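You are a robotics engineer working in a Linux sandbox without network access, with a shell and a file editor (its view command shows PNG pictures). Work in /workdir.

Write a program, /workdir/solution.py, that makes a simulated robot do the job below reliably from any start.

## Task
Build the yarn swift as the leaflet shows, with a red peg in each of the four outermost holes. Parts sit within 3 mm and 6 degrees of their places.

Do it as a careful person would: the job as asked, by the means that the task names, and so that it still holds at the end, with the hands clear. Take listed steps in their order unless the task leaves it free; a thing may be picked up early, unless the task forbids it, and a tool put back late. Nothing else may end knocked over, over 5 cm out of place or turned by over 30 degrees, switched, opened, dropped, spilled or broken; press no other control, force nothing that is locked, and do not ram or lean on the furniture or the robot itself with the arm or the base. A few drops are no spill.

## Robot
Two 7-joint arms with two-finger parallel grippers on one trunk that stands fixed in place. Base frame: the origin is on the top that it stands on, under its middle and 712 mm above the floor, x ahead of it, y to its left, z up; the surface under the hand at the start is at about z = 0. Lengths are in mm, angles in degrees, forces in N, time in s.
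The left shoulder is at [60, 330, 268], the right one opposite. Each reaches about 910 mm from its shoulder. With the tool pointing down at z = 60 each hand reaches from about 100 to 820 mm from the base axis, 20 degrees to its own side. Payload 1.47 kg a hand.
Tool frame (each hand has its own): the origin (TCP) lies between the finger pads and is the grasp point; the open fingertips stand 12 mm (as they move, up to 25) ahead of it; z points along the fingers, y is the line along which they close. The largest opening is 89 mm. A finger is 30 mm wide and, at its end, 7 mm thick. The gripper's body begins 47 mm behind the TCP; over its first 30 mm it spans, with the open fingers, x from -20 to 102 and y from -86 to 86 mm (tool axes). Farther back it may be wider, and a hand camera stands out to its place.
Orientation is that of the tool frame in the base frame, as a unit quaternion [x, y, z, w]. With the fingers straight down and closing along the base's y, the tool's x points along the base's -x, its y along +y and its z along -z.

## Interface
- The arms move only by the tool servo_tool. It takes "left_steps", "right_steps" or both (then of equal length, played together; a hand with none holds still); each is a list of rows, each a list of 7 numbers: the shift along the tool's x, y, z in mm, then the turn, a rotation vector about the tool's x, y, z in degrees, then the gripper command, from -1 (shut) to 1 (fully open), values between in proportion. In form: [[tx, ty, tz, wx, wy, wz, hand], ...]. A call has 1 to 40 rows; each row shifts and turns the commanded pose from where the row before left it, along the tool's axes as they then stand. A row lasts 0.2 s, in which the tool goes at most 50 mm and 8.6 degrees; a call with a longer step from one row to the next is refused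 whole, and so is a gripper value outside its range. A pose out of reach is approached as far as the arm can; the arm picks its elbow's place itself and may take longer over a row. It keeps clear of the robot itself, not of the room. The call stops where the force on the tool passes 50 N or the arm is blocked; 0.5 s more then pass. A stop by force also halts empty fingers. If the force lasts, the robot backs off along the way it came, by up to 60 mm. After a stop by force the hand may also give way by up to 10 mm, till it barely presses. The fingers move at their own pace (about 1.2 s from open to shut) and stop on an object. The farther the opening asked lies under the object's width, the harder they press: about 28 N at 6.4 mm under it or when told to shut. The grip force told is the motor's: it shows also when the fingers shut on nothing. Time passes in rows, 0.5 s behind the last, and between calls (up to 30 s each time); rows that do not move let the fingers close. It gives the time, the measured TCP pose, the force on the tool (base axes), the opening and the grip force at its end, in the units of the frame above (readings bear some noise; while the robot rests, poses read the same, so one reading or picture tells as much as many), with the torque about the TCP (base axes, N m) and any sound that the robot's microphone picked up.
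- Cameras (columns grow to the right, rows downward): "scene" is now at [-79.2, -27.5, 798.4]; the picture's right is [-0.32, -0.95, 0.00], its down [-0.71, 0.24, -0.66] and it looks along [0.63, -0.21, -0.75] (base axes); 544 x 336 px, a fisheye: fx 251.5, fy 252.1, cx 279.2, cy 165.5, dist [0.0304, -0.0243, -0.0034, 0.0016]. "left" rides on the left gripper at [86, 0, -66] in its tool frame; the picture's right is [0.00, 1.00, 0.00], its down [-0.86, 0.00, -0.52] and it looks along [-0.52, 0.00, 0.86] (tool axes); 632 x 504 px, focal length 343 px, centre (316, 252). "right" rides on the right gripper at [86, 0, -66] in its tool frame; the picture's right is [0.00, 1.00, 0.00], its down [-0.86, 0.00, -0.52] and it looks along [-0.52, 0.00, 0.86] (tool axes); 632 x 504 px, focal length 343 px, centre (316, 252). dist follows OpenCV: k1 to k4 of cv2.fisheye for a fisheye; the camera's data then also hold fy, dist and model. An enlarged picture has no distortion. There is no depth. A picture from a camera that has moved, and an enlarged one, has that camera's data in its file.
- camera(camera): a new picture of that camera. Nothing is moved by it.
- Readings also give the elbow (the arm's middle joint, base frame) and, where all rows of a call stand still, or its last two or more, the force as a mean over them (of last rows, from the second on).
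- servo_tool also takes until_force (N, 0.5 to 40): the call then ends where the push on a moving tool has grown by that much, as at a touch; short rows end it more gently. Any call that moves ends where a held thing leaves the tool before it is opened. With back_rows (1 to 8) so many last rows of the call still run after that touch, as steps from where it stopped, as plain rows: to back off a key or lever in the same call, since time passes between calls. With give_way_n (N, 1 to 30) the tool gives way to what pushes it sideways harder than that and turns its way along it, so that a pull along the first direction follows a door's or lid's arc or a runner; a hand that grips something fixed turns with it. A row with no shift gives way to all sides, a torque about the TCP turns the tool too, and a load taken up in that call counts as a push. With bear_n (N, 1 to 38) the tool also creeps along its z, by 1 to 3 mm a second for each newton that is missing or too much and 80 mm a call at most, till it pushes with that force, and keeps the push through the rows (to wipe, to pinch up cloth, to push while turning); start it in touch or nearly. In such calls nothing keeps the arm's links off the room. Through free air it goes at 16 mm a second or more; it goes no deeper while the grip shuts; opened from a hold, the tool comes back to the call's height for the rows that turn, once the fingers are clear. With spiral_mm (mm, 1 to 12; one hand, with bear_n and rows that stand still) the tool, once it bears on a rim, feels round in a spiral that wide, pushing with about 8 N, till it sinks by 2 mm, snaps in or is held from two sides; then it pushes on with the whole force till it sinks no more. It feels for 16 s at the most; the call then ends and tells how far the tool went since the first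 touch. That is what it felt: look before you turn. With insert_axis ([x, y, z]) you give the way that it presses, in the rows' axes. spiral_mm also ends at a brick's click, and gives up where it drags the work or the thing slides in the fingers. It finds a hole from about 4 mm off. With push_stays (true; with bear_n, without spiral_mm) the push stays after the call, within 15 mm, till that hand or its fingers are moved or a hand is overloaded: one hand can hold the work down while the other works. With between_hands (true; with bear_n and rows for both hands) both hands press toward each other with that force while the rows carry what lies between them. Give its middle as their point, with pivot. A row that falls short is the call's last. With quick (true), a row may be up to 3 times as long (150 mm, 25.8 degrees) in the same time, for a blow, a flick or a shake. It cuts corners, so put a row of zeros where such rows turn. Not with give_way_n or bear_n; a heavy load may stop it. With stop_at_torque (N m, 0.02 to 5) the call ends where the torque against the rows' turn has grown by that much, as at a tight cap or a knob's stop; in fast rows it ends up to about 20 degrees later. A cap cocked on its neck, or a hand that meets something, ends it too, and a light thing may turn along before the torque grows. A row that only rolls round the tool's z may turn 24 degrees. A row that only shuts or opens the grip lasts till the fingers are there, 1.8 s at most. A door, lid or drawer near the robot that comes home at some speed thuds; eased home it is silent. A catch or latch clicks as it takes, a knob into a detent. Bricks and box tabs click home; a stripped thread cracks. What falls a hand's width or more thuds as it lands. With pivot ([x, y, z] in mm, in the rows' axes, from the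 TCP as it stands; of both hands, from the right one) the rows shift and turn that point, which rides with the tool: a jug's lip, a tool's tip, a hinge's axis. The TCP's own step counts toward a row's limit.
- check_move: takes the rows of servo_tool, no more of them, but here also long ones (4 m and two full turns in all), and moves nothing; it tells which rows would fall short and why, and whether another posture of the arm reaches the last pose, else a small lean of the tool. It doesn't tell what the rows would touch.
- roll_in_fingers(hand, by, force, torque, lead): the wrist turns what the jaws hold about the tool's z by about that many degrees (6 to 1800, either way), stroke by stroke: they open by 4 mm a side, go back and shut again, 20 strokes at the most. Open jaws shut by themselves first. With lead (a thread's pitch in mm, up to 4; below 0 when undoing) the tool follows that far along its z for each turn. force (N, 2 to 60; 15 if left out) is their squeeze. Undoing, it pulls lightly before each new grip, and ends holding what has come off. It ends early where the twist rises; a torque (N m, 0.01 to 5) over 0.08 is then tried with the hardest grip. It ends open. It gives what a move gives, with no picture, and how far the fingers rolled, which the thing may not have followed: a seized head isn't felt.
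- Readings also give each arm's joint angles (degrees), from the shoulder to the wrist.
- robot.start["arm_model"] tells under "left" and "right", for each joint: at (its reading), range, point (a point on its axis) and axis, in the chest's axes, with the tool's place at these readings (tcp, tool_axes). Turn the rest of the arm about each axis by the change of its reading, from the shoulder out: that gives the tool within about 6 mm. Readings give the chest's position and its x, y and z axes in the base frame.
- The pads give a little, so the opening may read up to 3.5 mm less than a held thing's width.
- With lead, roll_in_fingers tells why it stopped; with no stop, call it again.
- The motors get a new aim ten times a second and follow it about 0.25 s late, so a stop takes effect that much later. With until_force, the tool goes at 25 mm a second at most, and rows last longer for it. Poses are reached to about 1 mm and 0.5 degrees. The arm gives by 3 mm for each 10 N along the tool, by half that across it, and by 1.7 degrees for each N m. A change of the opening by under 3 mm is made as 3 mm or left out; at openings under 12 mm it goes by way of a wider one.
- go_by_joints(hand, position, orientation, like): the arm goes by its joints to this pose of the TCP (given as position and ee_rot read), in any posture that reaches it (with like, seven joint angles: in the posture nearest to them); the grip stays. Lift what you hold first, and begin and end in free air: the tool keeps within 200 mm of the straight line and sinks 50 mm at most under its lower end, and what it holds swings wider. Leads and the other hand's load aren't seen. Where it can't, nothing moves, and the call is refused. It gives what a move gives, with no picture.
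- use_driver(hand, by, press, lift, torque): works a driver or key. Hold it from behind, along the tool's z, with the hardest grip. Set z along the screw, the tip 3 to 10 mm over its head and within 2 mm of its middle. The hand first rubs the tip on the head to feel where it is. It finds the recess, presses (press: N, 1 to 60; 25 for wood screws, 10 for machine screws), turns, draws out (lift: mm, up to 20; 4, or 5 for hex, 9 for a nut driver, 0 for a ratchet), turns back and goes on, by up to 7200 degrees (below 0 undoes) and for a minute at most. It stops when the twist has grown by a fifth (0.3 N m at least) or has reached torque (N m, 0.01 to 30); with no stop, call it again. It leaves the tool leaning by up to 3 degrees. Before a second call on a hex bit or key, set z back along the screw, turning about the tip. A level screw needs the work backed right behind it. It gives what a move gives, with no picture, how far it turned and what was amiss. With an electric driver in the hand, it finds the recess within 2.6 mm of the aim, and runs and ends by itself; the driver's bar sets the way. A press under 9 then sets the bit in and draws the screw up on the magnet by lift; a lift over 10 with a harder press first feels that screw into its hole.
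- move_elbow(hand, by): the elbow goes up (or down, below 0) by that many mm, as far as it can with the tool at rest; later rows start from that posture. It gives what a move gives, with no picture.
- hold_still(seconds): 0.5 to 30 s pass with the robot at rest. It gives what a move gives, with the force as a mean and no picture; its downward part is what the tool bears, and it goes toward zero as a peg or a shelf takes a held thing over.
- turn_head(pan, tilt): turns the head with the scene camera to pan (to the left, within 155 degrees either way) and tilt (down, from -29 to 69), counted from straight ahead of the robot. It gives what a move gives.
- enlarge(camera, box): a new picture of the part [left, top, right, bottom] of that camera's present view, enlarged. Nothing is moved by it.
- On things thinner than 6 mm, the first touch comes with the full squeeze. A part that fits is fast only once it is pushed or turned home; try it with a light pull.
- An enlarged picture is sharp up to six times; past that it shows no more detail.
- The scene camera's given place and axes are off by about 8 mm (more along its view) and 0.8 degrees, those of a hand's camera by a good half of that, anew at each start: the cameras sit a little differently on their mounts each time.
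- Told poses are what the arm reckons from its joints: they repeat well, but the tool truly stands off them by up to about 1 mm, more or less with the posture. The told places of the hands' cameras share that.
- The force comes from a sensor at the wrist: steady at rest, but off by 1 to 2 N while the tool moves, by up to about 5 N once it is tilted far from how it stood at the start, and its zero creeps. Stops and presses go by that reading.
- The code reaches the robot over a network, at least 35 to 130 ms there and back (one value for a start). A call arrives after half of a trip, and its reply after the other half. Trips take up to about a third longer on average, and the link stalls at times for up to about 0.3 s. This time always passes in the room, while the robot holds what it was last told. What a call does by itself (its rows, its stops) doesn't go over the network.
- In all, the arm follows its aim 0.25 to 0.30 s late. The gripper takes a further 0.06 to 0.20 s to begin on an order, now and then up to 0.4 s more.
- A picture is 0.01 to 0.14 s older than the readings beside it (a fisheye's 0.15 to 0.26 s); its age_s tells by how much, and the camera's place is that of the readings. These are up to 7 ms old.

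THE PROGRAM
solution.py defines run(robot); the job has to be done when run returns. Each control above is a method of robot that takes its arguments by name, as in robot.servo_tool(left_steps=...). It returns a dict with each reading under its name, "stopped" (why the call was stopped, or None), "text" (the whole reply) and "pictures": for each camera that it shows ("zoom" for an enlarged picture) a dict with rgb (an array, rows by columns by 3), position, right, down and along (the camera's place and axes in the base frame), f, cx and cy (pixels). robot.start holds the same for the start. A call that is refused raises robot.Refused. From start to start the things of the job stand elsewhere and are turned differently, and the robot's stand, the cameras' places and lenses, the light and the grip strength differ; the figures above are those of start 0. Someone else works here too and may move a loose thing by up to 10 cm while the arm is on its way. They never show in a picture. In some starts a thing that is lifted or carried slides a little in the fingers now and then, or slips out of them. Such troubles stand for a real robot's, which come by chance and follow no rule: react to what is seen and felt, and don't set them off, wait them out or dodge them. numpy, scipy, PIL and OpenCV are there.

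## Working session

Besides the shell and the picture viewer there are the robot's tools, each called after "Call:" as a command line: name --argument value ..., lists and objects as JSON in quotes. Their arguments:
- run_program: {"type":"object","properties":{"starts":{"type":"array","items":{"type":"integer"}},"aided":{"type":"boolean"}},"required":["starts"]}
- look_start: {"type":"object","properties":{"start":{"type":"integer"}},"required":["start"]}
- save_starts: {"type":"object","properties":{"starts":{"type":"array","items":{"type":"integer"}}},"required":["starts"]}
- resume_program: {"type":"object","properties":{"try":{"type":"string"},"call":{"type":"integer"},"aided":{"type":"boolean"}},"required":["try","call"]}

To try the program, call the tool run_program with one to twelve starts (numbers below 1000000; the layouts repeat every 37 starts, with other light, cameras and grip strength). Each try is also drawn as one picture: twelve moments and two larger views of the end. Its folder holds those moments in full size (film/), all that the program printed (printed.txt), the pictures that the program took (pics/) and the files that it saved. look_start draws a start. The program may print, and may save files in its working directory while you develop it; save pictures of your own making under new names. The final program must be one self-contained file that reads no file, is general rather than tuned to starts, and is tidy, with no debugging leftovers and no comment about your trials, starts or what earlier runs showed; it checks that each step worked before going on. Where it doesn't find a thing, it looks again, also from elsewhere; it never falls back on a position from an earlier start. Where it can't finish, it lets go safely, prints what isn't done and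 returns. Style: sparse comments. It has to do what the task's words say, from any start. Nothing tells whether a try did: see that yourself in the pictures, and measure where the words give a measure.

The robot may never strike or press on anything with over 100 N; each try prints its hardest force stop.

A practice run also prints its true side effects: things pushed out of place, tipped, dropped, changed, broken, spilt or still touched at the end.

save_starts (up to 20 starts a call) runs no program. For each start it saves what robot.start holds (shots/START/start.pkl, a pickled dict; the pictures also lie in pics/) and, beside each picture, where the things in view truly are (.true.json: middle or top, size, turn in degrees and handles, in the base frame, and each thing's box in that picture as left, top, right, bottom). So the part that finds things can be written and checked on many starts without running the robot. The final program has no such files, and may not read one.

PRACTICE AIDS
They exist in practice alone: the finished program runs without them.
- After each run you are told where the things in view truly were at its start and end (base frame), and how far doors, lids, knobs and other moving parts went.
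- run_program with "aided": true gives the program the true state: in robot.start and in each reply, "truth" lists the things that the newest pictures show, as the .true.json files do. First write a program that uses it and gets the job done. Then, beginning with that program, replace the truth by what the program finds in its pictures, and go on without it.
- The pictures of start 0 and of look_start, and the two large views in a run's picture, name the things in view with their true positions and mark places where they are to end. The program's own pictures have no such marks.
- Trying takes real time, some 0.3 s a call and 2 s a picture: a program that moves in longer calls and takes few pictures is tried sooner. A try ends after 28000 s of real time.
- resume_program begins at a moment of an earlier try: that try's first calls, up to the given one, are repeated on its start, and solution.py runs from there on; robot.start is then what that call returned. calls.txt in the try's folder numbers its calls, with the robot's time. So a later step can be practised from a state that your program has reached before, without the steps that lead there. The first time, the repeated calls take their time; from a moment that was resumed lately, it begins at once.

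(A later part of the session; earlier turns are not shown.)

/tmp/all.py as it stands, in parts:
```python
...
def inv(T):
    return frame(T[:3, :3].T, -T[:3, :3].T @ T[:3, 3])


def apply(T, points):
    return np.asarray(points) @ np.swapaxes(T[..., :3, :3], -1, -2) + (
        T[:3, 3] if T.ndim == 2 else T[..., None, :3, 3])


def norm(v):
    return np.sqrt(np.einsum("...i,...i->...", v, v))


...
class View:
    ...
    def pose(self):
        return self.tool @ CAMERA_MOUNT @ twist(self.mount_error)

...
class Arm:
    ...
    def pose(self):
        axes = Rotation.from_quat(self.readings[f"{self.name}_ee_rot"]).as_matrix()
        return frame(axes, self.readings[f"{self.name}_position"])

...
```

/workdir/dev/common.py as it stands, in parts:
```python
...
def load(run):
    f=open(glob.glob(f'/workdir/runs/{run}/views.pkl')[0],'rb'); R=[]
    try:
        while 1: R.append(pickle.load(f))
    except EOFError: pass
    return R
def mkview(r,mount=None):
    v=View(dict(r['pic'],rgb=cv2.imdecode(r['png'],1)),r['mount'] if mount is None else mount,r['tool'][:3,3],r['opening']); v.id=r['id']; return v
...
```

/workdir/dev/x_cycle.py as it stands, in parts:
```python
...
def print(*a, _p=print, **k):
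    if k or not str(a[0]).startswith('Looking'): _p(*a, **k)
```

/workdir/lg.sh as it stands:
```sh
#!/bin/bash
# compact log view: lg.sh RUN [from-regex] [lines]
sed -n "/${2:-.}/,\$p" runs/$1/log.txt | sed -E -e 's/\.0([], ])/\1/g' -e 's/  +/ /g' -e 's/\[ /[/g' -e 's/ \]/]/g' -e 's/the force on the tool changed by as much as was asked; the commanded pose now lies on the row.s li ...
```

```bash
cd /workdir && cat src/a_geometry.py src/b_shapes.py src/e_arm.py
```

```text
"""Builds the yarn swift: cross foot, spindle, collar, plain arm, teal arm, four pegs.

Poses are 4x4 matrices in the base frame; lengths are in mm, angles in degrees.
"""
import itertools
from collections import namedtuple
from contextlib import suppress
from functools import cache, cached_property

import cv2
import numpy as np
from scipy.spatial.transform import Rotation


# ---------------------------------------------------------------- geometry

def frame(axes, origin):
    T = np.eye(4)
    T[:3, :3], T[:3, 3] = axes, origin
    return T


def shift(x=0.0, y=0.0, z=0.0):
    return frame(np.eye(3), (x, y, z))


def turn(x=0.0, y=0.0, z=0.0):
    return twist((0, 0, 0, x, y, z))


def twist(v):
    return frame(cv2.Rodrigues(np.radians(np.array(v[3:6], float)))[0], v[:3])


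def swung(centre, yaw):
    return shift(*centre) @ turn(z=yaw) @ shift(*-centre)


def untwist(T):
    return np.r_[T[:3, 3], Rotation.from_matrix(T[:3, :3]).as_rotvec(degrees=True)]


def inv(T):
    return frame(T[:3, :3].T, -T[:3, :3].T @ T[:3, 3])


def apply(T, points):
    return np.asarray(points) @ np.swapaxes(T[..., :3, :3], -1, -2) + (
        T[:3, 3] if T.ndim == 2 else T[..., None, :3, 3])


def norm(v):
    return np.sqrt(np.einsum("...i,...i->...", v, v))


def unit(v):
    return v / np.maximum(norm(v), 1e-9)[..., None]


def wrap(angle, period=360.0):
    return (angle + period / 2) % period - period / 2


def heading(v):
    return np.degrees(np.arctan2(v[1], v[0]))


def angle(a, b):
    return np.degrees(np.arccos(np.clip(np.dot(a, b), -1, 1)))


def spread(low, high, pitch):
    n = max(1, int(round(abs(high - low) / pitch)))
    return low + (high - low) * (np.arange(n) + 0.5) / n


UP = np.array([0.0, 0.0, 1.0])


class Solid:
    """A box, or a cylinder along its z."""

    def __init__(self, pose, half, is_round=False):
        self.pose, self.half, self.is_round = pose, np.array(half, float), is_round

    def moved(self, T):
        return Solid(T @ self.pose, self.half, self.is_round)

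    def distance(self, points):
        q = np.abs(apply(inv(self.pose), points))
        if self.is_round:
            q = np.stack([norm(q[..., :2]), q[..., 2]], -1) - self.half[1:]
        else:
            q = q - self.half
        return norm(np.maximum(q, 0)) + np.minimum(q.max(-1), 0)

    def hides(self, points, eye, grow=0.0):
        to_local = inv(self.pose)
        e = apply(to_local, eye)
        d = apply(to_local, points) - e + 1e-7
        half = self.half + grow
        a, b = (-half - e) / d, (half - e) / d
        near, far = np.minimum(a, b), np.maximum(a, b)
        if self.is_round:
            dd = norm(d[..., :2]) ** 2
            mid = -(d[..., :2] @ e[:2]) / dd
            root = mid ** 2 - (e[:2] @ e[:2] - half[0] ** 2) / dd
            root = np.sign(root) * np.sqrt(np.abs(root))
            near[..., :2], far[..., :2] = (mid - root)[..., None], (mid + root)[..., None]
        return np.maximum(near.max(-1), 0) < np.minimum(far.min(-1), 1)


def box(x, y, z):
    low, high = np.array([x, y, z], float).T
    return Solid(shift(*(low + high) / 2), np.abs(high - low) / 2)


def post(x, y, radius, z):
    return Solid(shift(x, y, (z[0] + z[1]) / 2), (radius, radius, abs(z[1] - z[0]) / 2), True)


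def surface(solid, pitch):
    """Points all over a solid, its edges included."""
    axes = [np.linspace(-h, h, int(np.ceil(2 * h / pitch)) + 1) for h in solid.half]
    grid = np.stack(np.meshgrid(*axes), -1).reshape(-1, 3)
    grid = grid[(np.abs(grid) > solid.half - 1e-6).any(1)]
    if solid.is_round:
        grid[:, :2] = unit(grid[:, :2]) * np.abs(grid[:, :2]).max(1)[:, None]
    return apply(solid.pose, grid)


# ---------------------------------------------------------------- the kit

X, Y, Z = np.eye(3)


def line_edge(a, b, first, second, pitch=4.0):
    """Samples of an edge: point, tangent and the normals of its two faces."""
    a, b = np.array(a, float), np.array(b, float)
    length = norm(b - a)
    return [(a + (b - a) * s / length, unit(b - a), first, second)
            for s in spread(1, length - 1, pitch)]


def ring_edge(centre, radius, normal, count=20):
    return [(centre + radius * (np.cos(a) * X + np.sin(a) * Y), np.cos(a) * Y - np.sin(a) * X,
             normal, normal) for a in np.arange(count) * 2 * np.pi / count]


def facing(edges, eye):
    sight = unit(eye - edges[:, 0])
    return np.einsum("nki,ni->nk", edges[:, 2:], sight)


class Shape:
    is_round, bright, axis = False, False, X

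    @cached_property
    def body(self):
        return np.vstack([surface(solid, 10) for solid in self.solids])


class Bar(Shape):
    """A bar along x with a half lap in its middle, open to +z (lap=1) or -z (lap=-1)."""

    def __init__(self, colour, size, lap, bore, peg_holes=()):
        self.colour, self.half, self.lap = colour, np.array(size) / 2, lap
        l, w, h = self.half
        gap, bevel = w + 0.4, 2.0
        top = lap * Z
        self.solids = [box((-l, -gap), (-w, w), (-h, h)), box((gap, l), (-w, w), (-h, h)),
                       box((-gap - 1, gap + 1), (-w, w), (0, -lap * h))]
        edges = []
        for s in (-1, 1):
            edges += line_edge((-l, s * w, -lap * h), (l, s * w, -lap * h), s * Y, -top)
            edges += line_edge((-gap, s * w, 0), (gap, s * w, 0), s * Y, top)
            edges += line_edge((s * gap, -w, 0), (s * gap, w, 0), top, top)
            x = s * (gap + bevel)
            edges += line_edge((x, -w, lap * h), (x, w, lap * h), top, top)
            for t in (-1, 1):
                edges += line_edge((x, t * w, lap * h), (s * l, t * w, lap * h), t * Y, top)
                edges += line_edge((s * l, -w, t * h), (s * l, w, t * h), s * X, t * Z, 2)
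                edges += line_edge((s * l, t * w, -h), (s * l, t * w, h), s * X, t * Y, 2)
                edges += line_edge((s * gap, t * w, 0), (s * gap, t * w, lap * (h - bevel)),
                                   -s * X, t * Y, 2)
        self.probes = np.array([e for e in edges if abs(e[0][0]) > gap + bevel][::4])
        self.core = np.outer(np.linspace(-0.85, 0.85, 6) * l, X)
        self.rests = [(np.eye(4), h)] * 3 + [(turn(x=90), w)]
        holes = [(0 * Z, bore / 2, top), (-h * top, bore / 2, -top)]
        holes += [(s * x * X + t * h * Z, 5.3, t * Z)
                  for x in peg_holes for s in (-1, 1) for t in (-1, 1)]
        for hole in holes:
            edges += ring_edge(*hole)
        self.edges = np.array(edges)
        self.holes = np.array([(centre, normal) for centre, _, normal in holes])

    def outline(self, eye):
        edges = self.edges[facing(self.edges, eye).max(1) > 0.05]
        hidden = np.any([s.hides(edges[:, 0], eye, -0.6) for s in self.solids], 0)
        return edges[~hidden, 0], edges[~hidden, 1]


class Turned(Shape):
    """A turned part along z, given by its profile of (radius, z) from the bottom up."""

    is_round, axis = True, Z

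    def __init__(self, colour, profile, solids, bore=0.0):
        self.colour, self.profile, self.solids = colour, np.array(profile, float), solids
        r, z = self.profile.T
        self.half = np.array([r.max(), r.max(), z.max()])
        closed = np.vstack([(0, z[0]), self.profile, (0, z[-1])])
        along = unit(np.diff(closed, axis=0))
        normals = along[:, ::-1] * (1, -1)
        rims = []
        for (radius, height), below, above in zip(self.profile, normals, normals[1:]):
            for point, tangent, _, _ in ring_edge(height * Z, radius, Z, int(12 + 2 * radius)):
                out = unit(point * (1, 1, 0))
                rims.append((point, tangent, below[0] * out + below[1] * Z,
                             above[0] * out + above[1] * Z))
        holes = [(z[0] * Z, -Z), (z[-1] * Z, Z)] if bore else []
        for centre, normal in holes:
            rims += ring_edge(centre, bore / 2, normal)
        self.holes = np.array(holes).reshape(-1, 2, 3)
        self.edges = np.array(rims)
        self.flanks = np.array([(*(a + (b - a) * s / norm(b - a)), *normal)
                                for a, b, normal in zip(self.profile, self.profile[1:], normals[1:])
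                                for s in spread(0, norm(b - a), 2.0) if normal[0] > 0.1])
        facets = [apply(turn(z=a), [(radius, 0, height), Z, (0.966, 0.259, 0), (0.966, -0.259, 0)])
                  for radius, height, _, _ in self.flanks[1::4] for a in range(0, 360, 30)]
        ends = self.edges[np.abs(self.edges[:, 0, 2]) > 0.85 * z.max()]
        self.probes = np.vstack([facets, ends[::2]])
        self.core = (np.array([e[0] for e in ring_edge(0 * Z, 14, Z, 6)]) if bore
                     else np.outer(np.linspace(-0.85, 0.85, 6) * z.max(), Z))
        self.rests = [(np.eye(4), z.max()), (turn(y=90), r.max())]

    def outline(self, eye):
        faces = facing(self.edges, eye)
        sharp = np.einsum("ni,ni->n", self.edges[:, 2], self.edges[:, 3])
        crease = (sharp < 0.6) | (sharp > 0.9999)
        rims = self.edges[(faces.max(1) > 0) & ((faces.min(1) < 0) | crease)]
        r, z, nr, nz = self.flanks.T
        cosine = (r - nz * (eye[2] - z) / nr) / max(norm(eye[:2]), 1e-6)
        seen = np.abs(cosine) < 1
        points, tangents = [rims[:, 0]], [rims[:, 1]]
        for side in (-1, 1):
            a = np.arctan2(eye[1], eye[0]) + side * np.arccos(np.clip(cosine, -1, 1))
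            points.append(np.stack([r * np.cos(a), r * np.sin(a), z], 1)[seen])
            tangents.append(np.stack([-nz * np.cos(a), -nz * np.sin(a), nr], 1)[seen])
        points, tangents = np.vstack(points), np.vstack(tangents)
        ray = points[:, None] + unit(eye - points)[:, None] * np.arange(1.5, 100, 2)[:, None]
        limit = np.interp(ray[..., 2], self.profile[:, 1], self.profile[:, 0], -1, -1)
        free = (norm(ray[..., :2]) > limit - 0.2).all(1)
        return points[free], tangents[free]


class Lines(Shape):
    """Fixed edges, or painted lines if bright."""

    def __init__(self, edges, bright=False):
        self.edges, self.bright = np.array(edges), bright

    def outline(self, eye):
        edges = self.edges[facing(self.edges, eye).max(1) > 0.05]
        return edges[:, 0], edges[:, 1]


def rectangle(x, y, half_x, half_y, z, pitch):
    corners = [(x + a * half_x, y + b * half_y, z) for a, b in ((1, 1), (1, -1), (-1, -1), (-1, 1))]
    return [e for i in range(4) for e in line_edge(corners[i - 1], corners[i], Z, Z, pitch)]


PEG_HOLES, PEG_SHOULDER = (105, 135, 165), -31
LAP_PLAY = 1.4  # how far one arm turns before it takes the other along
BOTTOM_FOOT = Bar("brown", (220, 40, 24), 1, 13.3)
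CROSS_FOOT = Bar("brown", (220, 40, 24), -1, 13.3)
PLAIN_ARM = Bar("beech", (360, 32, 18), 1, 13.4, PEG_HOLES)
TEAL_ARM = Bar("teal", (360, 32, 18), -1, 13.4, PEG_HOLES)
COLLAR = Turned("cream", [(19, -11), (20, -10), (20, 10), (19, 11)],
                [post(0, 0, 20, (-11, 11))], bore=13)
SPINDLE = Turned("steel", [(4.1, -44), (6, -41), (6, 34.3), (3.8, 44)], [post(0, 0, 6, (-44, 44))])
PEG = Turned("red", [(3.5, -46), (4.95, -43.5), (4.95, -31), (10, -31), (10, -26.5), (7.5, -17),
                     (7.5, 26), (11, 34.5), (10.7, 41), (4.2, 46)],
             [post(0, 0, 5, (-46, -31)), post(0, 0, 10, (-31, -22)), post(0, 0, 7.5, (-22, 30)),
              post(0, 0, 11, (30, 46))])

MAT_TOP = 6.0
MAT_EDGE = Lines(rectangle(0, 0, 140, 380, MAT_TOP, 6))
MAT_GRID = Lines([((x + d, y, MAT_TOP), X, Z, Z) for x in range(-120, 120, 20)
                  for y in range(-360, 361, 20) for d in (7, 13)] +
                 [((x, y + d, MAT_TOP), Y, Z, Z) for x in range(-120, 121, 20)
                  for y in range(-360, 360, 20) for d in (7, 13)], bright=True)
JIG = shift(20, 0, 18) @ turn(z=90)
SPINDLE_STAND = shift(-10, 300, 50)
PEG_STANDS = [shift(x, y, 53) for y in (-230, -315) for x in (-10, 80)]



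# ---------------------------------------------------------------- moving

class Trouble(Exception):
    """A step went wrong in a way that another attempt may mend."""


HAND_BODY = [box((-22, 38), (-52, 52), (-75, -47)), box((-32, 32), (-52, 52), (-110, -80)),
             box((-59, -32), (-18, 18), (-126, -84)), box((69, 103), (-15, 15), (-84, -48)),
             box((45, 75), (-7, 7), (-120, -84)),
             post(0, 0, 52, (-220, -120)), post(0, 0, 70, (-330, -230))]
BODY_POINTS = np.vstack([surface(s, s.half[0] / 2 if s.is_round else 13) for s in HAND_BODY])


@cache
def hand_points(opening):
    tip, y = finger_reach(opening), opening / 2
    links = [(x, s * (y + 17 + 31 * t), tip - 38 - 30 * t)
             for x in (-9, 9) for s in (-1, 1) for t in np.linspace(0, 1, 5)]
    return np.vstack([BODY_POINTS, links] + [surface(s, 10) for s in finger_solids(opening)])


def hand_solids(pose, opening):
    links = box((-9, 9), (-opening / 2 - 48, opening / 2 + 48), (-47, -25))
    return [solid.moved(pose) for solid in HAND_BODY + finger_solids(opening) + [links]]


def tool_pose(point, yaw, pitch=0.0):
    """Fingers down with the camera toward yaw; a positive pitch lowers the camera."""
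    return shift(*point) @ turn(z=yaw) @ turn(x=180) @ turn(y=-pitch)


def lifted(pose, height):
    return shift(z=height) @ pose


def column(pose, height):
    return [lifted(pose, z) for z in np.linspace(0, height, int(abs(height) / 15) + 2)]


def backed(pick, distance):
    """The tool drawn back from a grip, as straight up as the open fingers allow."""
    closing = pick[:3, 1]
    return shift(*unit(UP - closing * closing[2]) * distance) @ pick


def is_clear(poses, points, solids, margin):
    """Whether the points keep their margin (one, or one for each pose) from the solids."""
    if len(poses) * len(points) > 5000 and not is_clear(poses, points[::11], solids, margin):
        return False
    cloud = apply(np.array(poses), points)
    margin = np.broadcast_to(margin, len(poses))[:, None]
    low, high = cloud.min(1) - margin, cloud.max(1) + margin
    for solid in solids:
        centre, extent = solid.pose[:3, 3], np.abs(solid.pose[:3, :3]) @ solid.half
        near = ((low < centre + extent) & (high > centre - extent)).all(1)
        if near.any() and (solid.distance(cloud[near]) < margin[near]).any():
            return False
    return True


class Arm:
    def __init__(self, robot, name, readings):
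        self.robot, self.name, self.readings = robot, name, readings
        shoulder = np.add(readings["chest position"], robot.start["arm_model"][name]["point"][0])
        self.base = shoulder * (1, 1, 0)
        self.mount_error = np.zeros(6)
        self.grip_command = 1.0

    @property
    def pose(self):
        axes = Rotation.from_quat(self.readings[f"{self.name}_ee_rot"]).as_matrix()
        return frame(axes, self.readings[f"{self.name}_position"])

    @property
    def opening(self):
        return self.readings[f"{self.name}_opening"]

    def to_polar(self, pose):
        """Azimuth, radius, height, spin and two leans, all reckoned round the arm's base."""
        offset = pose[:3, 3] - self.base
        axes = turn(z=-heading(offset)) @ pose
        lean = unit(np.array([axes[1, 2], -axes[0, 2], 0])) * angle(-UP, axes[:3, 2])
        spin = heading((turn(*-lean) @ axes)[:, 0])
        return np.array([heading(offset), norm(offset[:2]), offset[2], spin, *lean[:2]])

    def from_polar(self, q):
        azimuth, radius, height, spin, *lean = np.moveaxis(np.array(q, float), -1, 0)

        def turns(*vector):
            return Rotation.from_rotvec(np.stack(np.broadcast_arrays(*vector), -1), degrees=True)

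        poses = np.zeros(radius.shape + (4, 4)) + shift(*self.base)
        poses[..., :3, :3] = (turns(0, 0, azimuth) * turns(*lean, 0) * turns(0, 0, spin)
                              * turns(180, 0, 0)).as_matrix()
        poses[..., :3, 3] += turns(0, 0, azimuth).apply(np.stack([radius, 0 * radius, height], -1))
        return poses

    def strain(self, pose):
        """A cost for holding the tool so; infinite where the arm surely cannot."""
        q = self.to_polar(pose)
        wrist = norm((apply(pose, (0, 0, -270)) - self.base)[:2])
        if not 170 < wrist < 700 or q[1] < 85 or abs(q[0]) > 130 or abs(q[3]) > 155:
            return np.inf
        cramped = max(0, np.interp(q[2], (40, 130), (200, 170)) - wrist)
        return (q[3] / 100) ** 4 + max(0, 205 - wrist, wrist - 650) / 12 + cramped / 2

    def sweep(self, start, end, bulge=0.0, lag=0.0):
        """Poses round the base, swinging outward by bulge and spinning early or late by lag."""
        a, b = self.to_polar(start), self.to_polar(end)
        d = b - a
        length = norm(np.r_[np.radians(d[0]) * max(a[1], b[1]), d[1:3]]) + 2 * abs(bulge)
        turning = abs(d[0] + d[3]) + abs(lag) * 2 + norm(d[4:])
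        swing = np.array([0, bulge, 0, lag, 0, 0])
        t = np.linspace(0, 1, 2 * int(max(length / 40, turning / 7)) + 3)[:, None]
        return list(self.from_polar(a + d * t + swing * np.sin(np.pi * t)))

    def row(self, step):
        return [float(v) for v in step] + [self.grip_command]

    def can_follow(self, *paths):
        poses = [self.pose]
        for path in paths:
            poses += path[:-2:len(path) // 16 + 1] + path[-2:]
        rows = [self.row(untwist(inv(a) @ b)) for a, b in zip(poses, poses[1:])]
        try:
            reply = self.robot.check_move(**{f"{self.name}_steps": rows})
        except self.robot.Refused:
            return False
        return "fall short" not in reply["text"]

    def play(self, rows, **options):
        """Returns why the rows were stopped, or None."""
        for i in range(0, len(rows), 40):
            reply = self.robot.servo_tool(**{f"{self.name}_steps": rows[i:i + 40]}, **options)
            self.readings.update(reply)
            if reply["stopped"]:
                return reply["stopped"]
        return None

    def move(self, poses, stride=45.0, touch=None, **options):
        """Follows the poses. With touch (N) it may end early, and tells whether it did."""
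        steps, last = [], self.pose
        for pose in poses:
            step = untwist(inv(last) @ pose)
            n = int(max(norm(step[:3]) / stride, norm(step[3:]) / 8.4)) + 1
            steps += [np.r_[apply(turn(*-step[3:] * i / n), step[:3]), step[3:]] / n
                      for i in range(n)]
            last = pose
        steps = np.vstack([steps, np.zeros((2, 6))])
        # Shifts count in tenths of a mm; what rounding takes from one row goes to the next.
        steps[:, :3] = np.diff(steps[:, :3].cumsum(0).round(1), axis=0, prepend=0)
        if touch:
            options["until_force"] = touch
        stopped = self.play([self.row(step) for step in steps], **options)
        if stopped and (not touch or "left the tool" in stopped):
            raise Trouble(stopped)
        if not stopped and "bear_n" not in options and norm(self.pose[:3, 3] - last[:3, 3]) > 10:
            raise Trouble("the arm fell short")
        return bool(stopped)

    def set_fingers(self, opening):
        self.grip_command = float(np.clip(opening / 44.5 - 1, -1, 1))
        if self.play([self.row(np.zeros(6))]):
            self.play([self.row(np.zeros(6))])

    def shut(self, width):
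        self.set_fingers(0)
        if not width - 5 < self.opening < width + 5:
            raise Trouble("the fingers didn't shut on what they were to take")

    def raise_elbow(self):
        self.readings.update(self.robot.move_elbow(hand=self.name, by=100))

    def view(self, picture):
        return View(picture, self.mount_error, self.pose[:3, 3], self.opening)

    def look(self):
        self.readings.update(self.robot.camera(camera=self.name))
        return self.view(self.readings["pictures"][self.name])

    def zoom(self, view, point, radius):
        """An enlarged view of what lies within the radius of a point."""
        half = np.clip(view.f * radius / norm(point - view.pose[:3, 3]), 45, 240)
        centre = np.clip(view.project(point), half, view.size - half)
        corners = [int(v) for v in (*(centre - half), *(centre + half))]
        return self.view(self.robot.enlarge(camera=self.name, box=corners)["pictures"]["zoom"])
```

```bash
cd /workdir && ls runs | tr '\n' ' '; echo; W=170 ./lg.sh 034_start18 "===== peg" 110
```

```text
002_start1 004_start0 005_start0 006_start12 007_start0 008_start1 008_start10 008_start12 008_start14 008_start16 008_start19 008_start2 008_start22 008_start26 008_start3 008_start30 008_start5 009_start1 016_start0 016_start12 016_start13 016_start6 020_start0 020_start12 020_start13 020_start6 021_start1 021_start10 021_start14 021_start2 021_start22 021_start26 022_start1 022_start10 022_start14 022_start2 022_start22 022_start26 022_start28 022_start5 026_start10 026_start3 026_start4 026_start7 026_start8 026_start9 030_start10 030_start11 030_start15 030_start16 030_start17 030_start3 030_start4 030_start7 030_start8 030_start9 031_start15 032_start15 033_start0 034_start18 034_start19 034_start20 034_start21 034_start23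 034_start24 034_start25 034_start27 034_start29 034_start30 034_start31 034_start32 
[194 251] ===== peg
[195 251] plan peg 0 0 24 [0.1 -0.1 45.] [-45.8 279.3 85.9 0.9 -0.2 0.5] [23.3 370.5 133.9 7.2 -0. -0.] z 206
[200 258] locate peg [91 92] 1 0.95 [0.3 0.3 0.2 -0.1 -0.4 -0.] T [255 -530 53] -90.0/0 e[-0.3 0.1 0.1]
[203 261] locate peg [91 92 93 94] 1 0.95 [-0.1 0. -0.1 -0. -0. -0.] T [255 -530 53] -90.0/0 e[-0.3 0.1 0.]
[205 265] shut 21.3 22 [0.1 0.2 -0.3 -0.1 0.1 0.]
[208 267] locate peg [95 96] 1 0.93 [-0.1 0.1 0.1 0. 0.2 -0.] T [255 -531 99] -90.0/0 e[-0. 0.7 -0.6]
[212 274] locate peg [97 98] 1 0.90 [0. 0.2 0.2 0.3 0.2 -0.] T [401 -184 146] -15.0/0 e[-0.2 0.6 -0.1]
[212 274] swift bottom foot 2 0.82 [-0.3 0.2 0.1 0. -0. 0.1] T [285 -300 18] -90.0/0 e[-1. -1. -1.4]
[212 274] swift plain arm 2 0.94 [0. -0.1 -0.1 -0.1 0. -0.1] T [285 -301 61] -45.0/0 e[-1. -0.1 -0.4]
[212 274] swift plain arm 1 0.98 [0.2 -0.1 0. 0.1 0.1 -0.1] T [285 -301 61] -45.0/0 e[-0.8 -0.2 -0.4]
[212 274] swift teal arm 1 0.92 [0. -0.2 -0.1 0.1 0.1 0.1] T [285 -301 61] -135.0/0 e[-0.5 -0.5 -0.3]
[212 274] align [-0.6 -0.5 -26.5] 0.6
[215 277] locate peg [99 100] 1 0.91 [-0. -0. -0.1 -0. -0.1 0.] T [400 -184 119] -14.0/0 e[-0.3 0.1 0.2]
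[215 277] swift bottom foot 2 0.87 [-0.2 0.3 0. 0. 0. -0.1] T [285 -300 18] -90.0/0 e[-1.3 -0.7 -1.4]
[215 277] swift plain arm 2 0.88 [0. -0.2 -0.1 0. -0. 0.1] T [285 -301 61] -45.0/0 e[-1. -0.1 -0.5]
[215 277] swift plain arm 1 0.92 [0.1 -0.1 -0. 0.1 -0. -0.1] T [285 -301 61] -45.0/0 e[-0.9 -0.2 -0.5]
[215 277] swift teal arm 1 0.85 [-0.1 0. -0.1 0.1 0.1 -0.] T [285 -301 61] -135.0/0 e[-0.8 -0.4 -0.5]
[215 277] align [-0.3 0.5 0.2] 0.3
[218 280] locate peg [101 102] 1 0.94 [0. 0. 0.1 -0.1 0.1 -0.] T [400 -183 119] -14.0/0 e[-0.3 -0.1 0.4]
[218 280] swift bottom foot 2 0.79 [-0.1 0. 0.1 -0. 0. -0.] T [285 -300 18] -90.0/0 e[-1.3 -0.7 -1.2]
[218 280] swift plain arm 2 0.86 [-0.1 -0.1 -0.2 -0. -0. 0.] T [285 -301 61] -45.0/0 e[-1.1 -0.3 -0.5]
[218 280] swift plain arm 1 0.91 [0. -0. -0. 0. -0. -0.] T [285 -301 61] -45.0/0 e[-1. -0.3 -0.5]
[218 280] swift teal arm 1 0.83 [-0. 0. -0.1 0. 0. -0.] T [285 -301 61] -135.0/0 e[-1. -0.5 -0.6]
[218 280] align [-0.1 -0.4 -0.1] 0.3
[223 298] locate peg [103 104] 1 0.97 [0.1 0. -0.1 0.1 -0.2 0.] T [400 -183 109] -14.0/0 e[-0.8 -0.2 0.4]
[223 298] swift bottom foot 2 0.84 [-0.1 -0.1 0.1 0. 0. 0.] T [285 -300 18] -90.0/0 e[-1.5 -0.8 -1.1]
[223 298] swift plain arm 2 0.86 [-0.1 -0.8 -0.1 0.5 -0.2 0.3] T [284 -301 61] -44.0/0 e[-0.2 -1.2 -0.5]
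[223 298] swift plain arm 1 0.88 [-0.1 0.1 0. -0.3 0.2 0.1] T [284 -301 61] -44.0/0 e[-0.3 -1.1 -0.5]
[223 298] swift teal arm 1 0.85 [-0.1 0.2 -0.1 0.1 -0.1 -0.1] T [284 -301 61] -134.0/1 e[-0.2 -1.2 -0.6]
[223 298] gap 6.2 miss 0.5 off 0.9 T [400 -183 109] -14.0/0 e[-0.8 -0.2 0.4]
[226 301] locate peg [105 106] 1 0.94 [-0.1 -0.1 0. -0.1 0.2 -0.] T [400 -183 101] -14.0/0 e[-0.5 -0.2 0.1]
[226 301] swift bottom foot 2 0.84 [0.2 0.2 0. 0. 0. -0.1] T [285 -300 18] -90.0/0 e[-1.2 -0.6 -1.1]
[226 301] swift plain arm 2 0.84 [0.1 -0.2 -0.1 -0.4 0.3 0.] T [284 -301 61] -44.0/0 e[0. -1.1 -0.5]
[226 301] swift plain arm 1 0.86 [-0.1 0. -0. 0.1 -0.2 0.1] T [284 -301 61] -44.0/0 e[-0.1 -1.1 -0.5]
[226 301] swift teal arm 1 0.82 [-0. 0. -0.1 0. 0. -0.] T [284 -301 61] -135.0/0 e[0.1 -1.2 -0.7]
[226 301] gap -0.1 miss 0.5 off 0.7 T [400 -183 101] -14.0/0 e[-0.5 -0.2 0.1]
[226 301] straighten [1.1 -0.8 -0.] 0.00
[229 302] locate peg [107 108] 1 0.93 [0.1 0. 0.1 -0. -0. 0.] T [401 -184 101] -14.0/0 e[-0.2 -0.1 0.3]
[229 302] swift bottom foot 2 0.83 [0.1 -0. 0. -0. -0. 0.] T [285 -300 18] -90.0/0 e[-1.1 -0.6 -1.1]
[229 302] swift plain arm 2 0.82 [0.2 -0.3 -0. 0.1 0.1 -0.3] T [284 -301 61] -44.0/0 e[0.3 -1.4 -0.5]
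[229 302] swift plain arm 1 0.84 [-0.1 0.1 -0. -0. -0.1 0.1] T [284 -301 61] -44.0/0 e[0.2 -1.3 -0.6]
[229 302] swift teal arm 1 0.83 [-0.1 0.3 -0. -0. -0.1 -0.1] T [284 -301 61] -135.0/0 e[0.3 -1.2 -0.7]
[229 302] straighten [-0.1 0. -0.] 0.00
[233 306] swift bottom foot 2 0.85 [0.2 0. -0. 0. 0. 0.1] T [285 -300 18] -90.0/0 e[-1. -0.6 -1.1]
[233 306] swift plain arm 3 0.93 [-0.3 0.6 -0. 0.6 -0.3 -0.2] T [284 -301 61] -44.0/0 e[0. -0.7 -0.6]
[233 306] swift plain arm 1 0.94 [-0. 0. 0. -0.5 0.1 0.4] T [284 -301 61] -44.0/0 e[-0. -0.7 -0.6]
[233 306] swift teal arm 2 0.96 [-0.4 0.2 -0.1 -0.1 -0. -0.2] T [284 -301 61] -135.0/1 e[-0.2 -0.4 -0.9]
[233 306] locate peg [109 110] 1 0.98 [-0.1 -0.1 -0.1 -0.1 -0.1 -0.3] T [401 -185 103] -14.0/1 e[-0.4 0.6 -0.2]
[234 307] ===== peg
[235 307] plan peg 1.9 0 24 [-0. 0. 45.] [-35.1 347.5 85.9 -9.9 2.5 14.6] [-39.4 138.7 131. -5.6 1.5 14.9] z 131
[240 313] locate peg [111 112] 1 0.97 [0.2 0.2 0.1 0.2 0.1 -0.] T [345 -530 53] -90.0/0 e[-0.4 0.1 -0.]
[243 316] locate peg [111 112 113 114] 1 0.96 [-0. 0.2 -0.4 -0.1 -0.1 0.] T [345 -530 53] -90.0/0 e[-0.4 0.4 -0.4]
[245 320] shut 21.3 22 [-0.1 0.4 0.1 -0.1 0.4 -0.1]
[248 322] locate peg [115 116] 1 0.94 [0.1 -0.1 0.3 -0. 0.2 0.] T [345 -530 98] -90.0/0 e[-0.3 -0.2 0.2]
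[252 326] locate peg [117 118] 1 0.95 [-0.2 0.3 -0.3 -0.2 -0.3 0.] T [167 -418 142] -90.0/0 e[-0.5 0.2 0.2]
[252 326] swift bottom foot 2 0.90 [0.2 0.6 0.6 -0. -0. 0.3] T [285 -300 18] -90.0/0 e[-0.8 -0. -0.5]
[252 326] swift plain arm 3 0.97 [-0.3 -0.5 -0.1 -0.1 -0.3 -0.4] T [284 -301 61] -44.0/0 e[-0.1 -0.6 -0.1]
[252 326] swift plain arm 1 0.93 [0.1 0.4 0.1 -0.8 0.7 0.2] T [284 -301 61] -44.0/0 e[-0. -0.2 -0.]
[252 326] swift teal arm 2 0.98 [0. -0. -0.1 -0.2 -0.3 -0.1] T [284 -301 61] -135.0/1 e[-0.3 -0.3 -0.5]
[252 326] align [-0. -0. -25.2] 0.4
[255 329] locate peg [119 120] 1 0.96 [0. -0. 0. -0.1 0. 0.] T [167 -418 117] -90.0/0 e[-0.6 0.2 -0.2]
[255 329] swift bottom foot 2 0.90 [-0.1 0.1 0.2 -0. -0. -0.] T [285 -300 18] -90.0/0 e[-0.8 0.1 -0.3]
[255 329] swift plain arm 3 0.98 [0. -0. -0.1 -0.1 0.1 0.] T [284 -301 61] -44.0/0 e[-0.1 -0.1 0.1]
[255 329] swift plain arm 1 0.95 [-0. 0. -0. -0.2 0.2 0.] T [284 -301 61] -44.0/0 e[-0.1 -0.1 0.]
[255 329] swift teal arm 2 0.96 [-0.1 0.1 -0.1 -0.2 -0.2 0.] T [284 -301 61] -135.0/1 e[-0.4 -0.1 -0.4]
[255 329] align [0. 0.1 0.6] 0.3
[260 348] locate peg [121 122] 1 0.96 [-0.1 0. -0.1 -0.3 -0.2 0.] T [168 -418 108] -90.0/0 e[-1. 0.5 -0.5]
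[260 348] swift bottom foot 2 0.89 [0.2 0.1 0.1 0. 0. 0.1] T [285 -300 18] -90.0/0 e[-0.6 0.2 -0.2]
[260 348] swift plain arm 3 0.96 [0.3 0.1 -0.4 0.2 -0.1 -0.2] T [284 -301 61] -45.0/0 e[0.4 0.1 -0.2]
[260 348] swift plain arm 1 0.94 [-0.1 0. -0. -0.1 0.1 -0.1] T [284 -301 61] -45.0/0 e[0.3 0.1 -0.3]
[260 348] swift teal arm 2 0.96 [0. 0. -0.1 -0. -0. -0.] T [284 -302 61] -135.0/1 e[0.1 1.1 -0.8]
[260 348] gap 9 miss 0 off 0.9 T [168 -418 108] -90.0/0 e[-1. 0.5 -0.5]
[263 351] locate peg [123 124] 1 0.99 [0. -0.1 0.1 0.2 0.3 -0.] T [168 -418 97] -90.0/0 e[-1.2 0.1 -0.]
[263 351] swift bottom foot 2 0.96 [-0.1 -0.2 -0.1 0. -0. -0.1] T [285 -300 18] -90.0/0 e[-0.7 0.1 -0.3]
[263 351] swift plain arm 3 0.98 [-0.3 0.1 0.1 0.4 -0.4 0.2] T [284 -301 61] -45.0/0 e[-0.1 0.1 -0.3]
[263 351] swift plain arm 1 0.90 [0. 0.1 -0. -0.3 0.3 0.] T [284 -301 61] -45.0/0 e[-0.1 0.2 -0.3]
[263 351] swift teal arm 2 0.98 [-0.1 0.1 -0. 0.1 0. 0.] T [284 -302 61] -135.0/1 e[-0.3 1. -0.8]
[263 351] gap 0.4 miss 0 off 0.8 T [168 -418 97] -90.0/0 e[-1.2 0.1 -0.]
[263 351] straighten [1.3 0.8 0.] 0.00
[266 353] locate peg [125 126] 1 0.98 [0. -0. 0.1 -0. 0. -0.] T [169 -417 97] -90.0/0 e[-0.9 0. 0.3]
[266 353] swift bottom foot 2 0.91 [0.2 0.3 0.1 0. 0. 0.] T [285 -300 18] -90.0/0 e[-0.5 0.4 -0.2]
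[266 353] swift plain arm 3 0.96 [0.8 0.9 -0.1 -0. 0. 0.2] T [285 -300 61] -44.0/0 e[-0.2 0.4 -0.2]
[266 353] swift plain arm 1 0.91 [0. 0. -0. -0.1 0.1 0.] T [285 -300 61] -44.0/0 e[-0.1 0.4 -0.3]
[266 353] swift teal arm 2 0.98 [-0. 0. -0. -0. -0. 0.] T [285 -301 61] -135.0/1 e[-0.4 1.3 -0.7]
[266 353] straighten [0.2 0.2 0.] 0.00
[270 356] swift bottom foot 2 0.87 [1.8 1.4 -0.1 -0. 0. -0.1] T [287 -298 18] -90.0/0 e[-0.8 -0.2 -0.2]
[270 356] swift plain arm 4 0.67 [-1.3 -0.7 -0.1 -0.1 0.2 -1.1] T [285 -299 61] -46.0/0 e[0.3 0.1 -0.4]
[270 356] swift plain arm 1 0.96 [-0.3 0.2 0. -0.2 0. -0.2] T [285 -299 61] -46.0/0 e[0. 0.3 -0.4]
[270 356] swift teal arm 3 0.59 [-0.4 -0.3 -0.1 -0.5 0.5 0.4] T [285 -299 61] -136.0/1 e[-0.4 -0.3 -1.]
[270 356] MISS peg [127 128] 1 0.25 [1.9 4.3 0.1 0.3 -0.1 -0.2] T [133 -332 16] -14.0/89 e[36. -78.4 83.8]
[270 356] TROUBLE the peg isn't where it was put
[285 373] board 0.83 [0.2 0.1 0. 0. 0. 0.]
[285 373] locate bottom foot [129 130 131 132] 1 0.83 [-0.4 -0.8 -0.1 -0.1 -0.2 -0.1] 
[285 373] locate cross foot [129 130 131 132] 1 0.86 [-0.6 0. -0.1 -0.2 -0.1 -0.2] T [287 -298 18] 180.0/0 e[-0.7 -0.5 0.2]
[285 373] locate spindle [129 130 131 132] 1 0.77 [-1.3 -1.6 -0.3 0.7 -1.2 -0.] T [286 -299 54] -126.0/2 e[-1.2 -0.4 0.2]
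[285 373] locate collar [129 130 131 132] 1 0.68 [-1.3 -0.5 -1.7 0.1 -0. -0.] T [286 -299 41] 158.0/0 e[-0.6 0.2 -0.2]
[285 373] locate plain arm [129 130 131 132] 1 0.94 [-0.6 -0.6 0.2 0.9 -0.9 0.] T [285 -299 61] -46.0/0 e[-0.4 -0.1 -0.2]
[285 373] locate teal arm [129 130 131 132] 1 0.94 [-0.3 -0.4 0.7 0.3 0.1 0.1] T [285 -299 61] -136.0/1 e[-0.4 -0.6 -0.3]
[285 373] MISS peg [129 130 131 132] 1 0.13 [0.8 -4.8 -0.9 -0.1 -1.1 0.] T [133 -332 16] -14.0/89 e[270.9 143.8 85.3]
[285 373] locate peg [129 130 131 132] 1 0.96 [-0.2 -0.2 -0.1 -0.2 -0.5 0.] T [133 -332 16] -14.0/89 e[121.7 -283.2 36.9]
[285 373] locate peg [129 130 131 132] 1 0.95 [-0.2 -0. 0.1 -0.1 0.1 0.] T [133 -332 16] -14.0/89 e[211.6 -283. 36.8]
[285 373] MISS peg [129 130 131 132] 6 0.22 [-238.1 2. -1.2 -0.3 0.2 -90.] T [133 -332 16] -14.0/89 e[28.8 -83.2 83.7]
[285 373] find peg 16 0.82 T [133 -332 16] -14.0/89 e[261.7 -8.8 0.4]
[285 373] MISS peg [129 130 131 132] 6 0.20 [3.3 -2.5 -1.3 -0.2 0.4 0.] T [133 -332 16] -14.0/89 e[270.2 -87.6 83.6]
[285 373] find peg 8 0.82 T [133 -332 16] -14.0/89 e[-0.9 -1. -0.6]
[285 373] ===== peg
[285 373] no plan peg 1 0 0.0
[285 373] no plan peg 1 0 0.0
[286 373] plan peg 13.9 0 7 [0. 60. 126.] [-3. 331.9 39.1 -113.2 -1.6 0.7] [30.8 316.5 252.5 -5.8 -1.6 0.2] z 165
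[291 389] locate peg [133 134] 1 0.90 [-0.1 -0.2 0.9 -0.3 0.1 -0.2] T [395 -341 16] -25.0/89 e[-0.5 -0. 1.3]
```

```bash
cd /workdir && cat dev/gap.py; cat dev/p.py; cat dev/recorder.py; ls runs/034_start18
```

```text
exec(open('/workdir/dev/common.py').read())
for run in sys.argv[1:]:
    R=load(run); out=[]; cur=[]
    for i in range(1,len(R)-1):
        a,b=R[i],R[i+1]
        if a['held'] is None or a['held']<6 or a['pic']['f']<400: continue
        P=[p for _,p in b['parts']]; peg=P[a['held']]
        if peg is None or P[4] is None or P[5] is None: continue
        j,s=min(((j,s) for j in (4,5) for s in (-1,1)),key=lambda js:norm(apply(P[js[0]],(165*js[1],0,40))-peg[:3,3]))
        hole=apply(P[j],(165*s,0,9)); v=mkview(a)
        e,h=apply(inv(peg),[v.pose[:3,3],hole]); d=h-e; p=e-d*(e[:2]@d[:2])/(d[:2]@d[:2])
        if norm(h[:2])<4 and peg[2,3]<113:
            cur.append('%.1f@%.1f'%(-31-p[2],peg[2,3]))
            if b['held'] is None: out.append('pt'[j-4]+'-+'[int(hole[0]>285)]+' '+' '.join(cur[:1]+cur[-1:])); cur=[]
    print(run[4:],' | '.join(out[:6]))
exec(open('/workdir/dev/common.py').read())
R=load(sys.argv[1]); last=None
for r in R[int(sys.argv[2]):int(sys.argv[3])]:
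    if r['truth'] is last or r['truth']==last: continue
    last=r['truth']
    print(r['id'],'%.0f'%r['readings']['t'],' | '.join('%s %s %s/%s'%(t['name'].replace('swift','').strip()[:2],','.join('%d'%x for x in t['centre']),int(t['yaw']),t['tilt']) for t in r['truth'] if t['name'] in('swift peg','teal swift arm','plain swift arm','swift spindle')))


# ================================================================ development only
import pickle, time, traceback
np.set_printoptions(precision=1, suppress=True, linewidth=200)
_LOG = open('log.txt', 'w')
_REC = open('views.pkl', 'wb')
_S = dict(truth={}, n=0, job=None, calls=0, t=0)
_NAMES = {'cross foot': 'swift cross foot', 'collar': 'swift collar', 'plain arm': 'plain swift arm', 'teal arm': 'teal swift arm',
          'peg': 'swift peg', 'spindle': 'swift spindle', 'bottom foot': 'swift bottom foot'}
def note(*a):
    print('[%d %.0f]' % (_S['calls'], _S['t']), *a, file=_LOG, flush=True)
def moved(a, b):
    return np.r_[b[:3, 3] - a[:3, 3], untwist(b @ inv(a))[3:]]
def truth(part, pose):
    c = [t for t in _S['truth'] or [] if t['name'] == _NAMES[part.name]]
    if not c or pose is None: return ''
    t = min(c, key=lambda t: norm(pose[:3, 3] - t['centre']))
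    return 'T %s %s/%s e%s' % (t['centre'], t['yaw'], t['tilt'], np.round(pose[:3, 3] - t['centre'], 1))
class _Robot:
    def __init__(s, r): s._r = r; s.start = r.start; s.Refused = r.Refused
    def __getattr__(s, name):
        f = getattr(s._r, name)
        def call(**kw):
            _S['calls'] += 1
            r = f(**kw)
            _S['t'] = r.get('t', _S['t'])
            if name == 'camera': _S['truth'] = r.get('truth')
            if name == 'check_move':
                if 'fall short' in r['text']: note('   .check', r['text'][:150])
            elif r.get('stopped') or r.get('heard') or 'out of reach' in r['text'] and name != 'move_elbow':
                h = _S['job'].arm.name if _S['job'].arm else 'right'
                note('   .%s' % name, r.get('stopped'), r.get('heard', ''), 'OUT OF REACH' * ('out of reach' in r['text']), r.get(h + '_position'), r.get(h + '_contact_force'), r.get(h + '_opening'))
            return r
        return call
_view = Arm.view
def _rec_view(self, picture):
    v = _view(self, picture); v.id = _S['n']; _S['n'] += 1
    j = _S['job']
    pickle.dump(dict(id=v.id, png=cv2.imencode('.png', v.rgb, [cv2.IMWRITE_PNG_COMPRESSION, 1])[1], pic={k: x for k, x in picture.items() if k != 'rgb'},
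                     tool=self.pose, opening=self.opening, mount=self.mount_error.copy(), truth=_S['truth'], tint=getattr(j, 'tint', None), board=j.board,
                     parts=[(p.name, p.pose) for p in j.parts], held=j.parts.index(j.held) if j.held else None, in_hand=getattr(j, 'in_hand', None), arm=self.name,
                     readings={k: x for k, x in self.readings.items() if k not in ('pictures', 'truth', 'text')}), _REC)
    _REC.flush()
    return v
Arm.view = _rec_view
_init = Job.__init__
def _job_init(self, robot):
    _init(self, robot); _S['job'] = self
Job.__init__ = _job_init
_run = run
def run(robot):
    t0, c0 = time.time(), time.process_time()
    try:
        _run(_Robot(robot))
    except Exception:
        note('CRASH', traceback.format_exc()); print('CRASH', traceback.format_exc()[-200:])
    note('real %.0f cpu %.0f pictures %d' % (time.time() - t0, time.process_time() - c0, _S['n']))
calls.txt
film
film.png
log.txt
pics
printed.txt
solution.py
views.pkl
```

```bash
cd /workdir && cat > dev/rel.py <<'EOF'
# per peg release: bar, true peg z before -> after, bar tilt before/after, number of pegs in, KICK
exec(open('/workdir/dev/common.py').read())
for run in sys.argv[1:]:
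    R=load(run); out=[]
    for i in range(1,len(R)-1):
        a,b=R[i],R[i+1]
        if a['held'] is None or a['held']<6 or b['held'] is not None: continue
        P=[p for _,p in b['parts']]; peg=P[a['held']]
        if peg is None or P[4] is None or P[5] is None or a['truth'] is None: continue
        j,s=min(((j,s) for j in (4,5) for s in (-1,1)),key=lambda js:norm(apply(P[js[0]],(165*js[1],0,40))-peg[:3,3]))
        hole=apply(P[j],(165*s,0,9))
        if norm(hole[:2]-peg[:2,3])>5: continue
        v=mkview(a)
        e,h=apply(inv(peg),[v.pose[:3,3],hole]); d=h-e; p=e-d*(e[:2]@d[:2])/(d[:2]@d[:2])
        def near(r):
            c=[t for t in r['truth'] if t['name']=='swift peg']
            return min(c,key=lambda t:norm(peg[:3,3]-t['centre'])) if c else None
        ta,tb=near(a),near(b)
        def tl(r,n): return [t['tilt'] for t in r['truth'] if t['name']==n]
        kick=tb is None or norm(np.subtract(ta['centre'],tb['centre']))>6
        nin=sum(1 for q in P[6:] if q is not None and 90<q[2,3]<112)
        F=a['readings'][a['arm']+'_contact_force']
        out.append('%s%s n%d g%.1f z%d>%s F%s%s'%('pt'[j-4],'-+'[int(hole[0]>285)],nin,-31-p[2],ta['centre'][2],'%d'%tb['centre'][2] if tb else '?',np.round(F,1)[2],' KICK' if kick else ''))
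    print(run[4:],' | '.join(out))
EOF
timeout 550 python dev/rel.py $(cd runs; ls -d 034_*)
```

```text
start18 t+ n1 g-0.3 z101>103 F-0.1 | t- n2 g0.5 z97>16 F-0.2 KICK | t+ n1 g-0.2 z99>103 F-0.3 | t- n2 g-0.1 z98>99 F-0.3 | p+ n3 g1.1 z97>20 F-0.6 KICK | t+ n1 g0.4 z100>101 F-0.6 | t- n2 g-1.7 z97>16 F-0.9 KICK | t+ n1 g0.7 z100>103 F-0.7
start19 t+ n1 g0.7 z101>101 F-0.3 | t- n2 g-0.2 z100>101 F-0.1 | p+ n3 g0.7 z99>101 F-0.5 | t+ n1 g-0.4 z101>101 F-1.1 | t- n2 g0.3 z97>13 F0.7 KICK | t- n1 g0.6 z100>102 F-0.8
start20 t+ n1 g0.5 z100>101 F0.3 | t- n2 g-0.0 z100>101 F0.0 | p+ n3 g0.2 z100>101 F-0.3 | p- n4 g0.4 z99>17 F-0.2 KICK | t- n1 g-0.1 z100>101 F-0.6 | t+ n2 g0.6 z100>101 F-1.0
start21 t+ n1 g0.2 z99>101 F0.6 | t- n2 g-0.0 z100>101 F0.5 | p- n3 g0.2 z100>101 F0.3 | p+ n4 g-0.1 z100>101 F0.5
start23 t+ n1 g0.7 z100>101 F0.2 | t- n2 g0.9 z97>99 F1.2 | p+ n3 g0.6 z100>101 F0.6 | p- n4 g-0.4 z100>101 F0.5
start24 t+ n1 g-0.5 z101>101 F0.1 | t- n2 g-0.3 z100>101 F0.2 | p+ n3 g-0.1 z101>101 F0.2 | p- n4 g0.1 z100>101 F0.3 | t+ n4 g-0.2 z100>101 F0.4
start25 t+ n1 g0.7 z97>100 F-0.1 | t- n2 g-0.5 z100>101 F0.4 | p+ n3 g0.4 z99>15 F0.2 KICK
start27 t+ n1 g0.3 z97>99 F-0.1 | t- n2 g0.8 z101>103 F0.1 | p- n3 g-0.3 z100>101 F0.1 | p+ n4 g0.2 z100>101 F0.4
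start29 t+ n1 g0.1 z100>101 F0.1 | t- n2 g-0.1 z100>101 F0.5 | p- n3 g0.2 z100>101 F0.2 | p+ n4 g-0.1 z100>101 F0.7
start30 
start31 t+ n1 g-0.4 z100>101 F-0.2 | t- n2 g0.3 z99>101 F0.4 | p+ n3 g0.7 z100>101 F-0.1 | p- n4 g-0.4 z100>101 F-0.3
start32 t+ n1 g-0.5 z99>101 F-0.2 | t- n2 g-0.6 z100>11 F0.1 KICK | t+ n1 g0.2 z100>101 F-0.3 | t- n2 g-0.5 z100>101 F-0.3 | p+ n3 g0.7 z99>101 F0.1
```

```bash
cd /workdir; timeout 570 python dev/rel.py $(cd runs; ls -d 026_* 030_*)
```

```text
start10 t+ n1 g10.3 z111>101 F0.1 KICK | p+ n2 g10.6 z111>14 F0.3 KICK | p+ n2 g9.7 z111>15 F0.1 KICK | p+ n2 g11.4 z111>101 F0.0 KICK | p+ n2 g10.9 z112>101 F0.3 KICK | p+ n2 g11.4 z113>17 F-0.1 KICK
start3 t+ n1 g9.7 z111>101 F0.2 KICK | p+ n2 g10.3 z111>53 F0.3 KICK | p+ n2 g10.3 z111>101 F0.3 KICK | p- n3 g10.8 z112>80 F0.5 KICK | t+ n1 g11.0 z111>25 F0.3 KICK | t+ n1 g7.1 z110>26 F0.1 KICK
start4 t+ n1 g10.4 z111>101 F0.7 KICK | p+ n2 g10.6 z111>101 F0.6 KICK | p- n3 g10.3 z112>17 F0.2 KICK | p+ n2 g14.4 z111>16 F0.8 KICK | p+ n2 g10.3 z110>101 F-0.1 KICK | p- n2 g9.6 z111>101 F-0.4 KICK
start7 t+ n1 g10.0 z111>16 F-0.4 KICK | t+ n1 g10.1 z111>101 F0.1 KICK | p+ n2 g10.8 z111>17 F-0.1 KICK | t+ n1 g8.4 z111>17 F0.4 KICK | t+ n1 g13.2 z111>101 F0.7 KICK | p+ n2 g11.1 z112>17 F0.4 KICK | t+ n1 g8.6 z111>80 F0.4 KICK | t+ n1 g7.7 z110>101 F0.3 KICK | p+ n2 g9.2 z112>101 F1.0 KICK
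start8 t+ n1 g9.2 z111>101 F0.0 KICK | p+ n2 g9.9 z111>101 F-0.3 KICK | p- n3 g10.1 z111>101 F0.1 KICK | t- n4 g8.7 z111>108 F-0.2 KICK | p+ n4 g10.1 z111>17 F-0.1 KICK | p+ n2 g9.5 z111>101 F-0.3 KICK | p- n3 g7.7 z111>101 F-0.3 KICK | p- n2 g10.3 z111>14 F-0.6 KICK | p- n1 g9.9 z124>116 F-0.5 KICK | p- n1 g11.3 z112>101 F-0.5 KICK
start9 t+ n0 g11.2 z112>16 F-0.2 KICK | t+ n1 g9.3 z112>16 F-0.7 KICK | t+ n1 g12.8 z111>92 F-0.5 KICK | t+ n1 g13.6 z111>16 F-0.4 KICK | t+ n1 g12.9 z111>103 F-0.4 KICK | p+ n2 g10.8 z112>101 F-0.6 KICK | p- n3 g11.2 z112>101 F-0.3 KICK | p- n3 g10.2 z112>108 F-0.2 KICK
start10 t+ n1 g0.2 z100>101 F0.2 | p+ n2 g0.2 z101>101 F0.2 | t- n3 g0.2 z100>101 F0.4 | t- n3 g0.2 z99>101 F0.4 | t- n3 g0.6 z101>101 F0.4 | p- n4 g0.3 z100>101 F0.4
start11 t+ n1 g-0.1 z101>101 F-0.5 | p- n2 g0.8 z102>101 F-0.4 | p+ n3 g0.6 z100>101 F-0.3 | t- n4 g-0.0 z102>101 F-0.4
start15 t+ n1 g1.6 z100>99 F0.3 | t+ n1 g1.7 z101>17 F-0.3 KICK | t+ n1 g3.2 z100>99 F-0.4 | p- n2 g-0.3 z100>101 F-0.4 | p+ n3 g0.4 z100>101 F0.1 | t- n4 g0.1 z101>103 F-0.4
start16 t+ n1 g1.9 z100>99 F0.2 KICK | t+ n1 g2.0 z101>99 F0.2 | t+ n1 g0.9 z100>17 F0.1 KICK | t+ n1 g1.4 z100>99 F0.2 | p+ n2 g0.1 z100>101 F0.2 | p+ n2 g0.0 z101>101 F0.3 | p- n3 g-0.4 z101>101 F0.3 | t- n4 g0.2 z99>103 F0.3
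start17 t+ n1 g0.5 z101>101 F0.2 | p- n2 g-0.6 z101>101 F-0.1 | p+ n3 g0.3 z101>101 F-0.1 | t- n4 g0.3 z100>99 F-0.4
start3 t+ n1 g0.3 z100>99 F0.2 | t+ n1 g0.5 z100>99 F0.1 | p+ n2 g0.8 z100>101 F0.5 | p- n3 g-0.2 z100>101 F0.8 | t- n4 g0.3 z100>103 F1.0
start4 t+ n1 g0.8 z99>101 F0.4 | p+ n2 g0.7 z101>101 F1.0 | p- n3 g-0.1 z101>101 F0.2 | t- n4 g-0.6 z101>101 F0.2
start7 t+ n1 g0.4 z100>101 F-0.2 | p+ n2 g0.9 z100>101 F-0.1 | p- n3 g-0.2 z100>101 F0.4 | t- n4 g-0.0 z100>101 F-0.2
start8 t+ n1 g1.8 z101>92 F0.1 KICK | t+ n1 g-0.3 z100>103 F0.0 | p+ n2 g-0.3 z99>101 F0.1 | p- n3 g0.4 z101>101 F0.2
start9 t+ n1 g-0.1 z101>101 F0.1 | p+ n2 g0.1 z100>101 F-0.4 | p- n3 g-0.3 z101>101 F-0.1 | t+ n1 g-0.4 z101>100 F-0.3 | p+ n2 g-0.0 z100>101 F0.1 | p- n3 g0.4 z101>101 F-0.6
```

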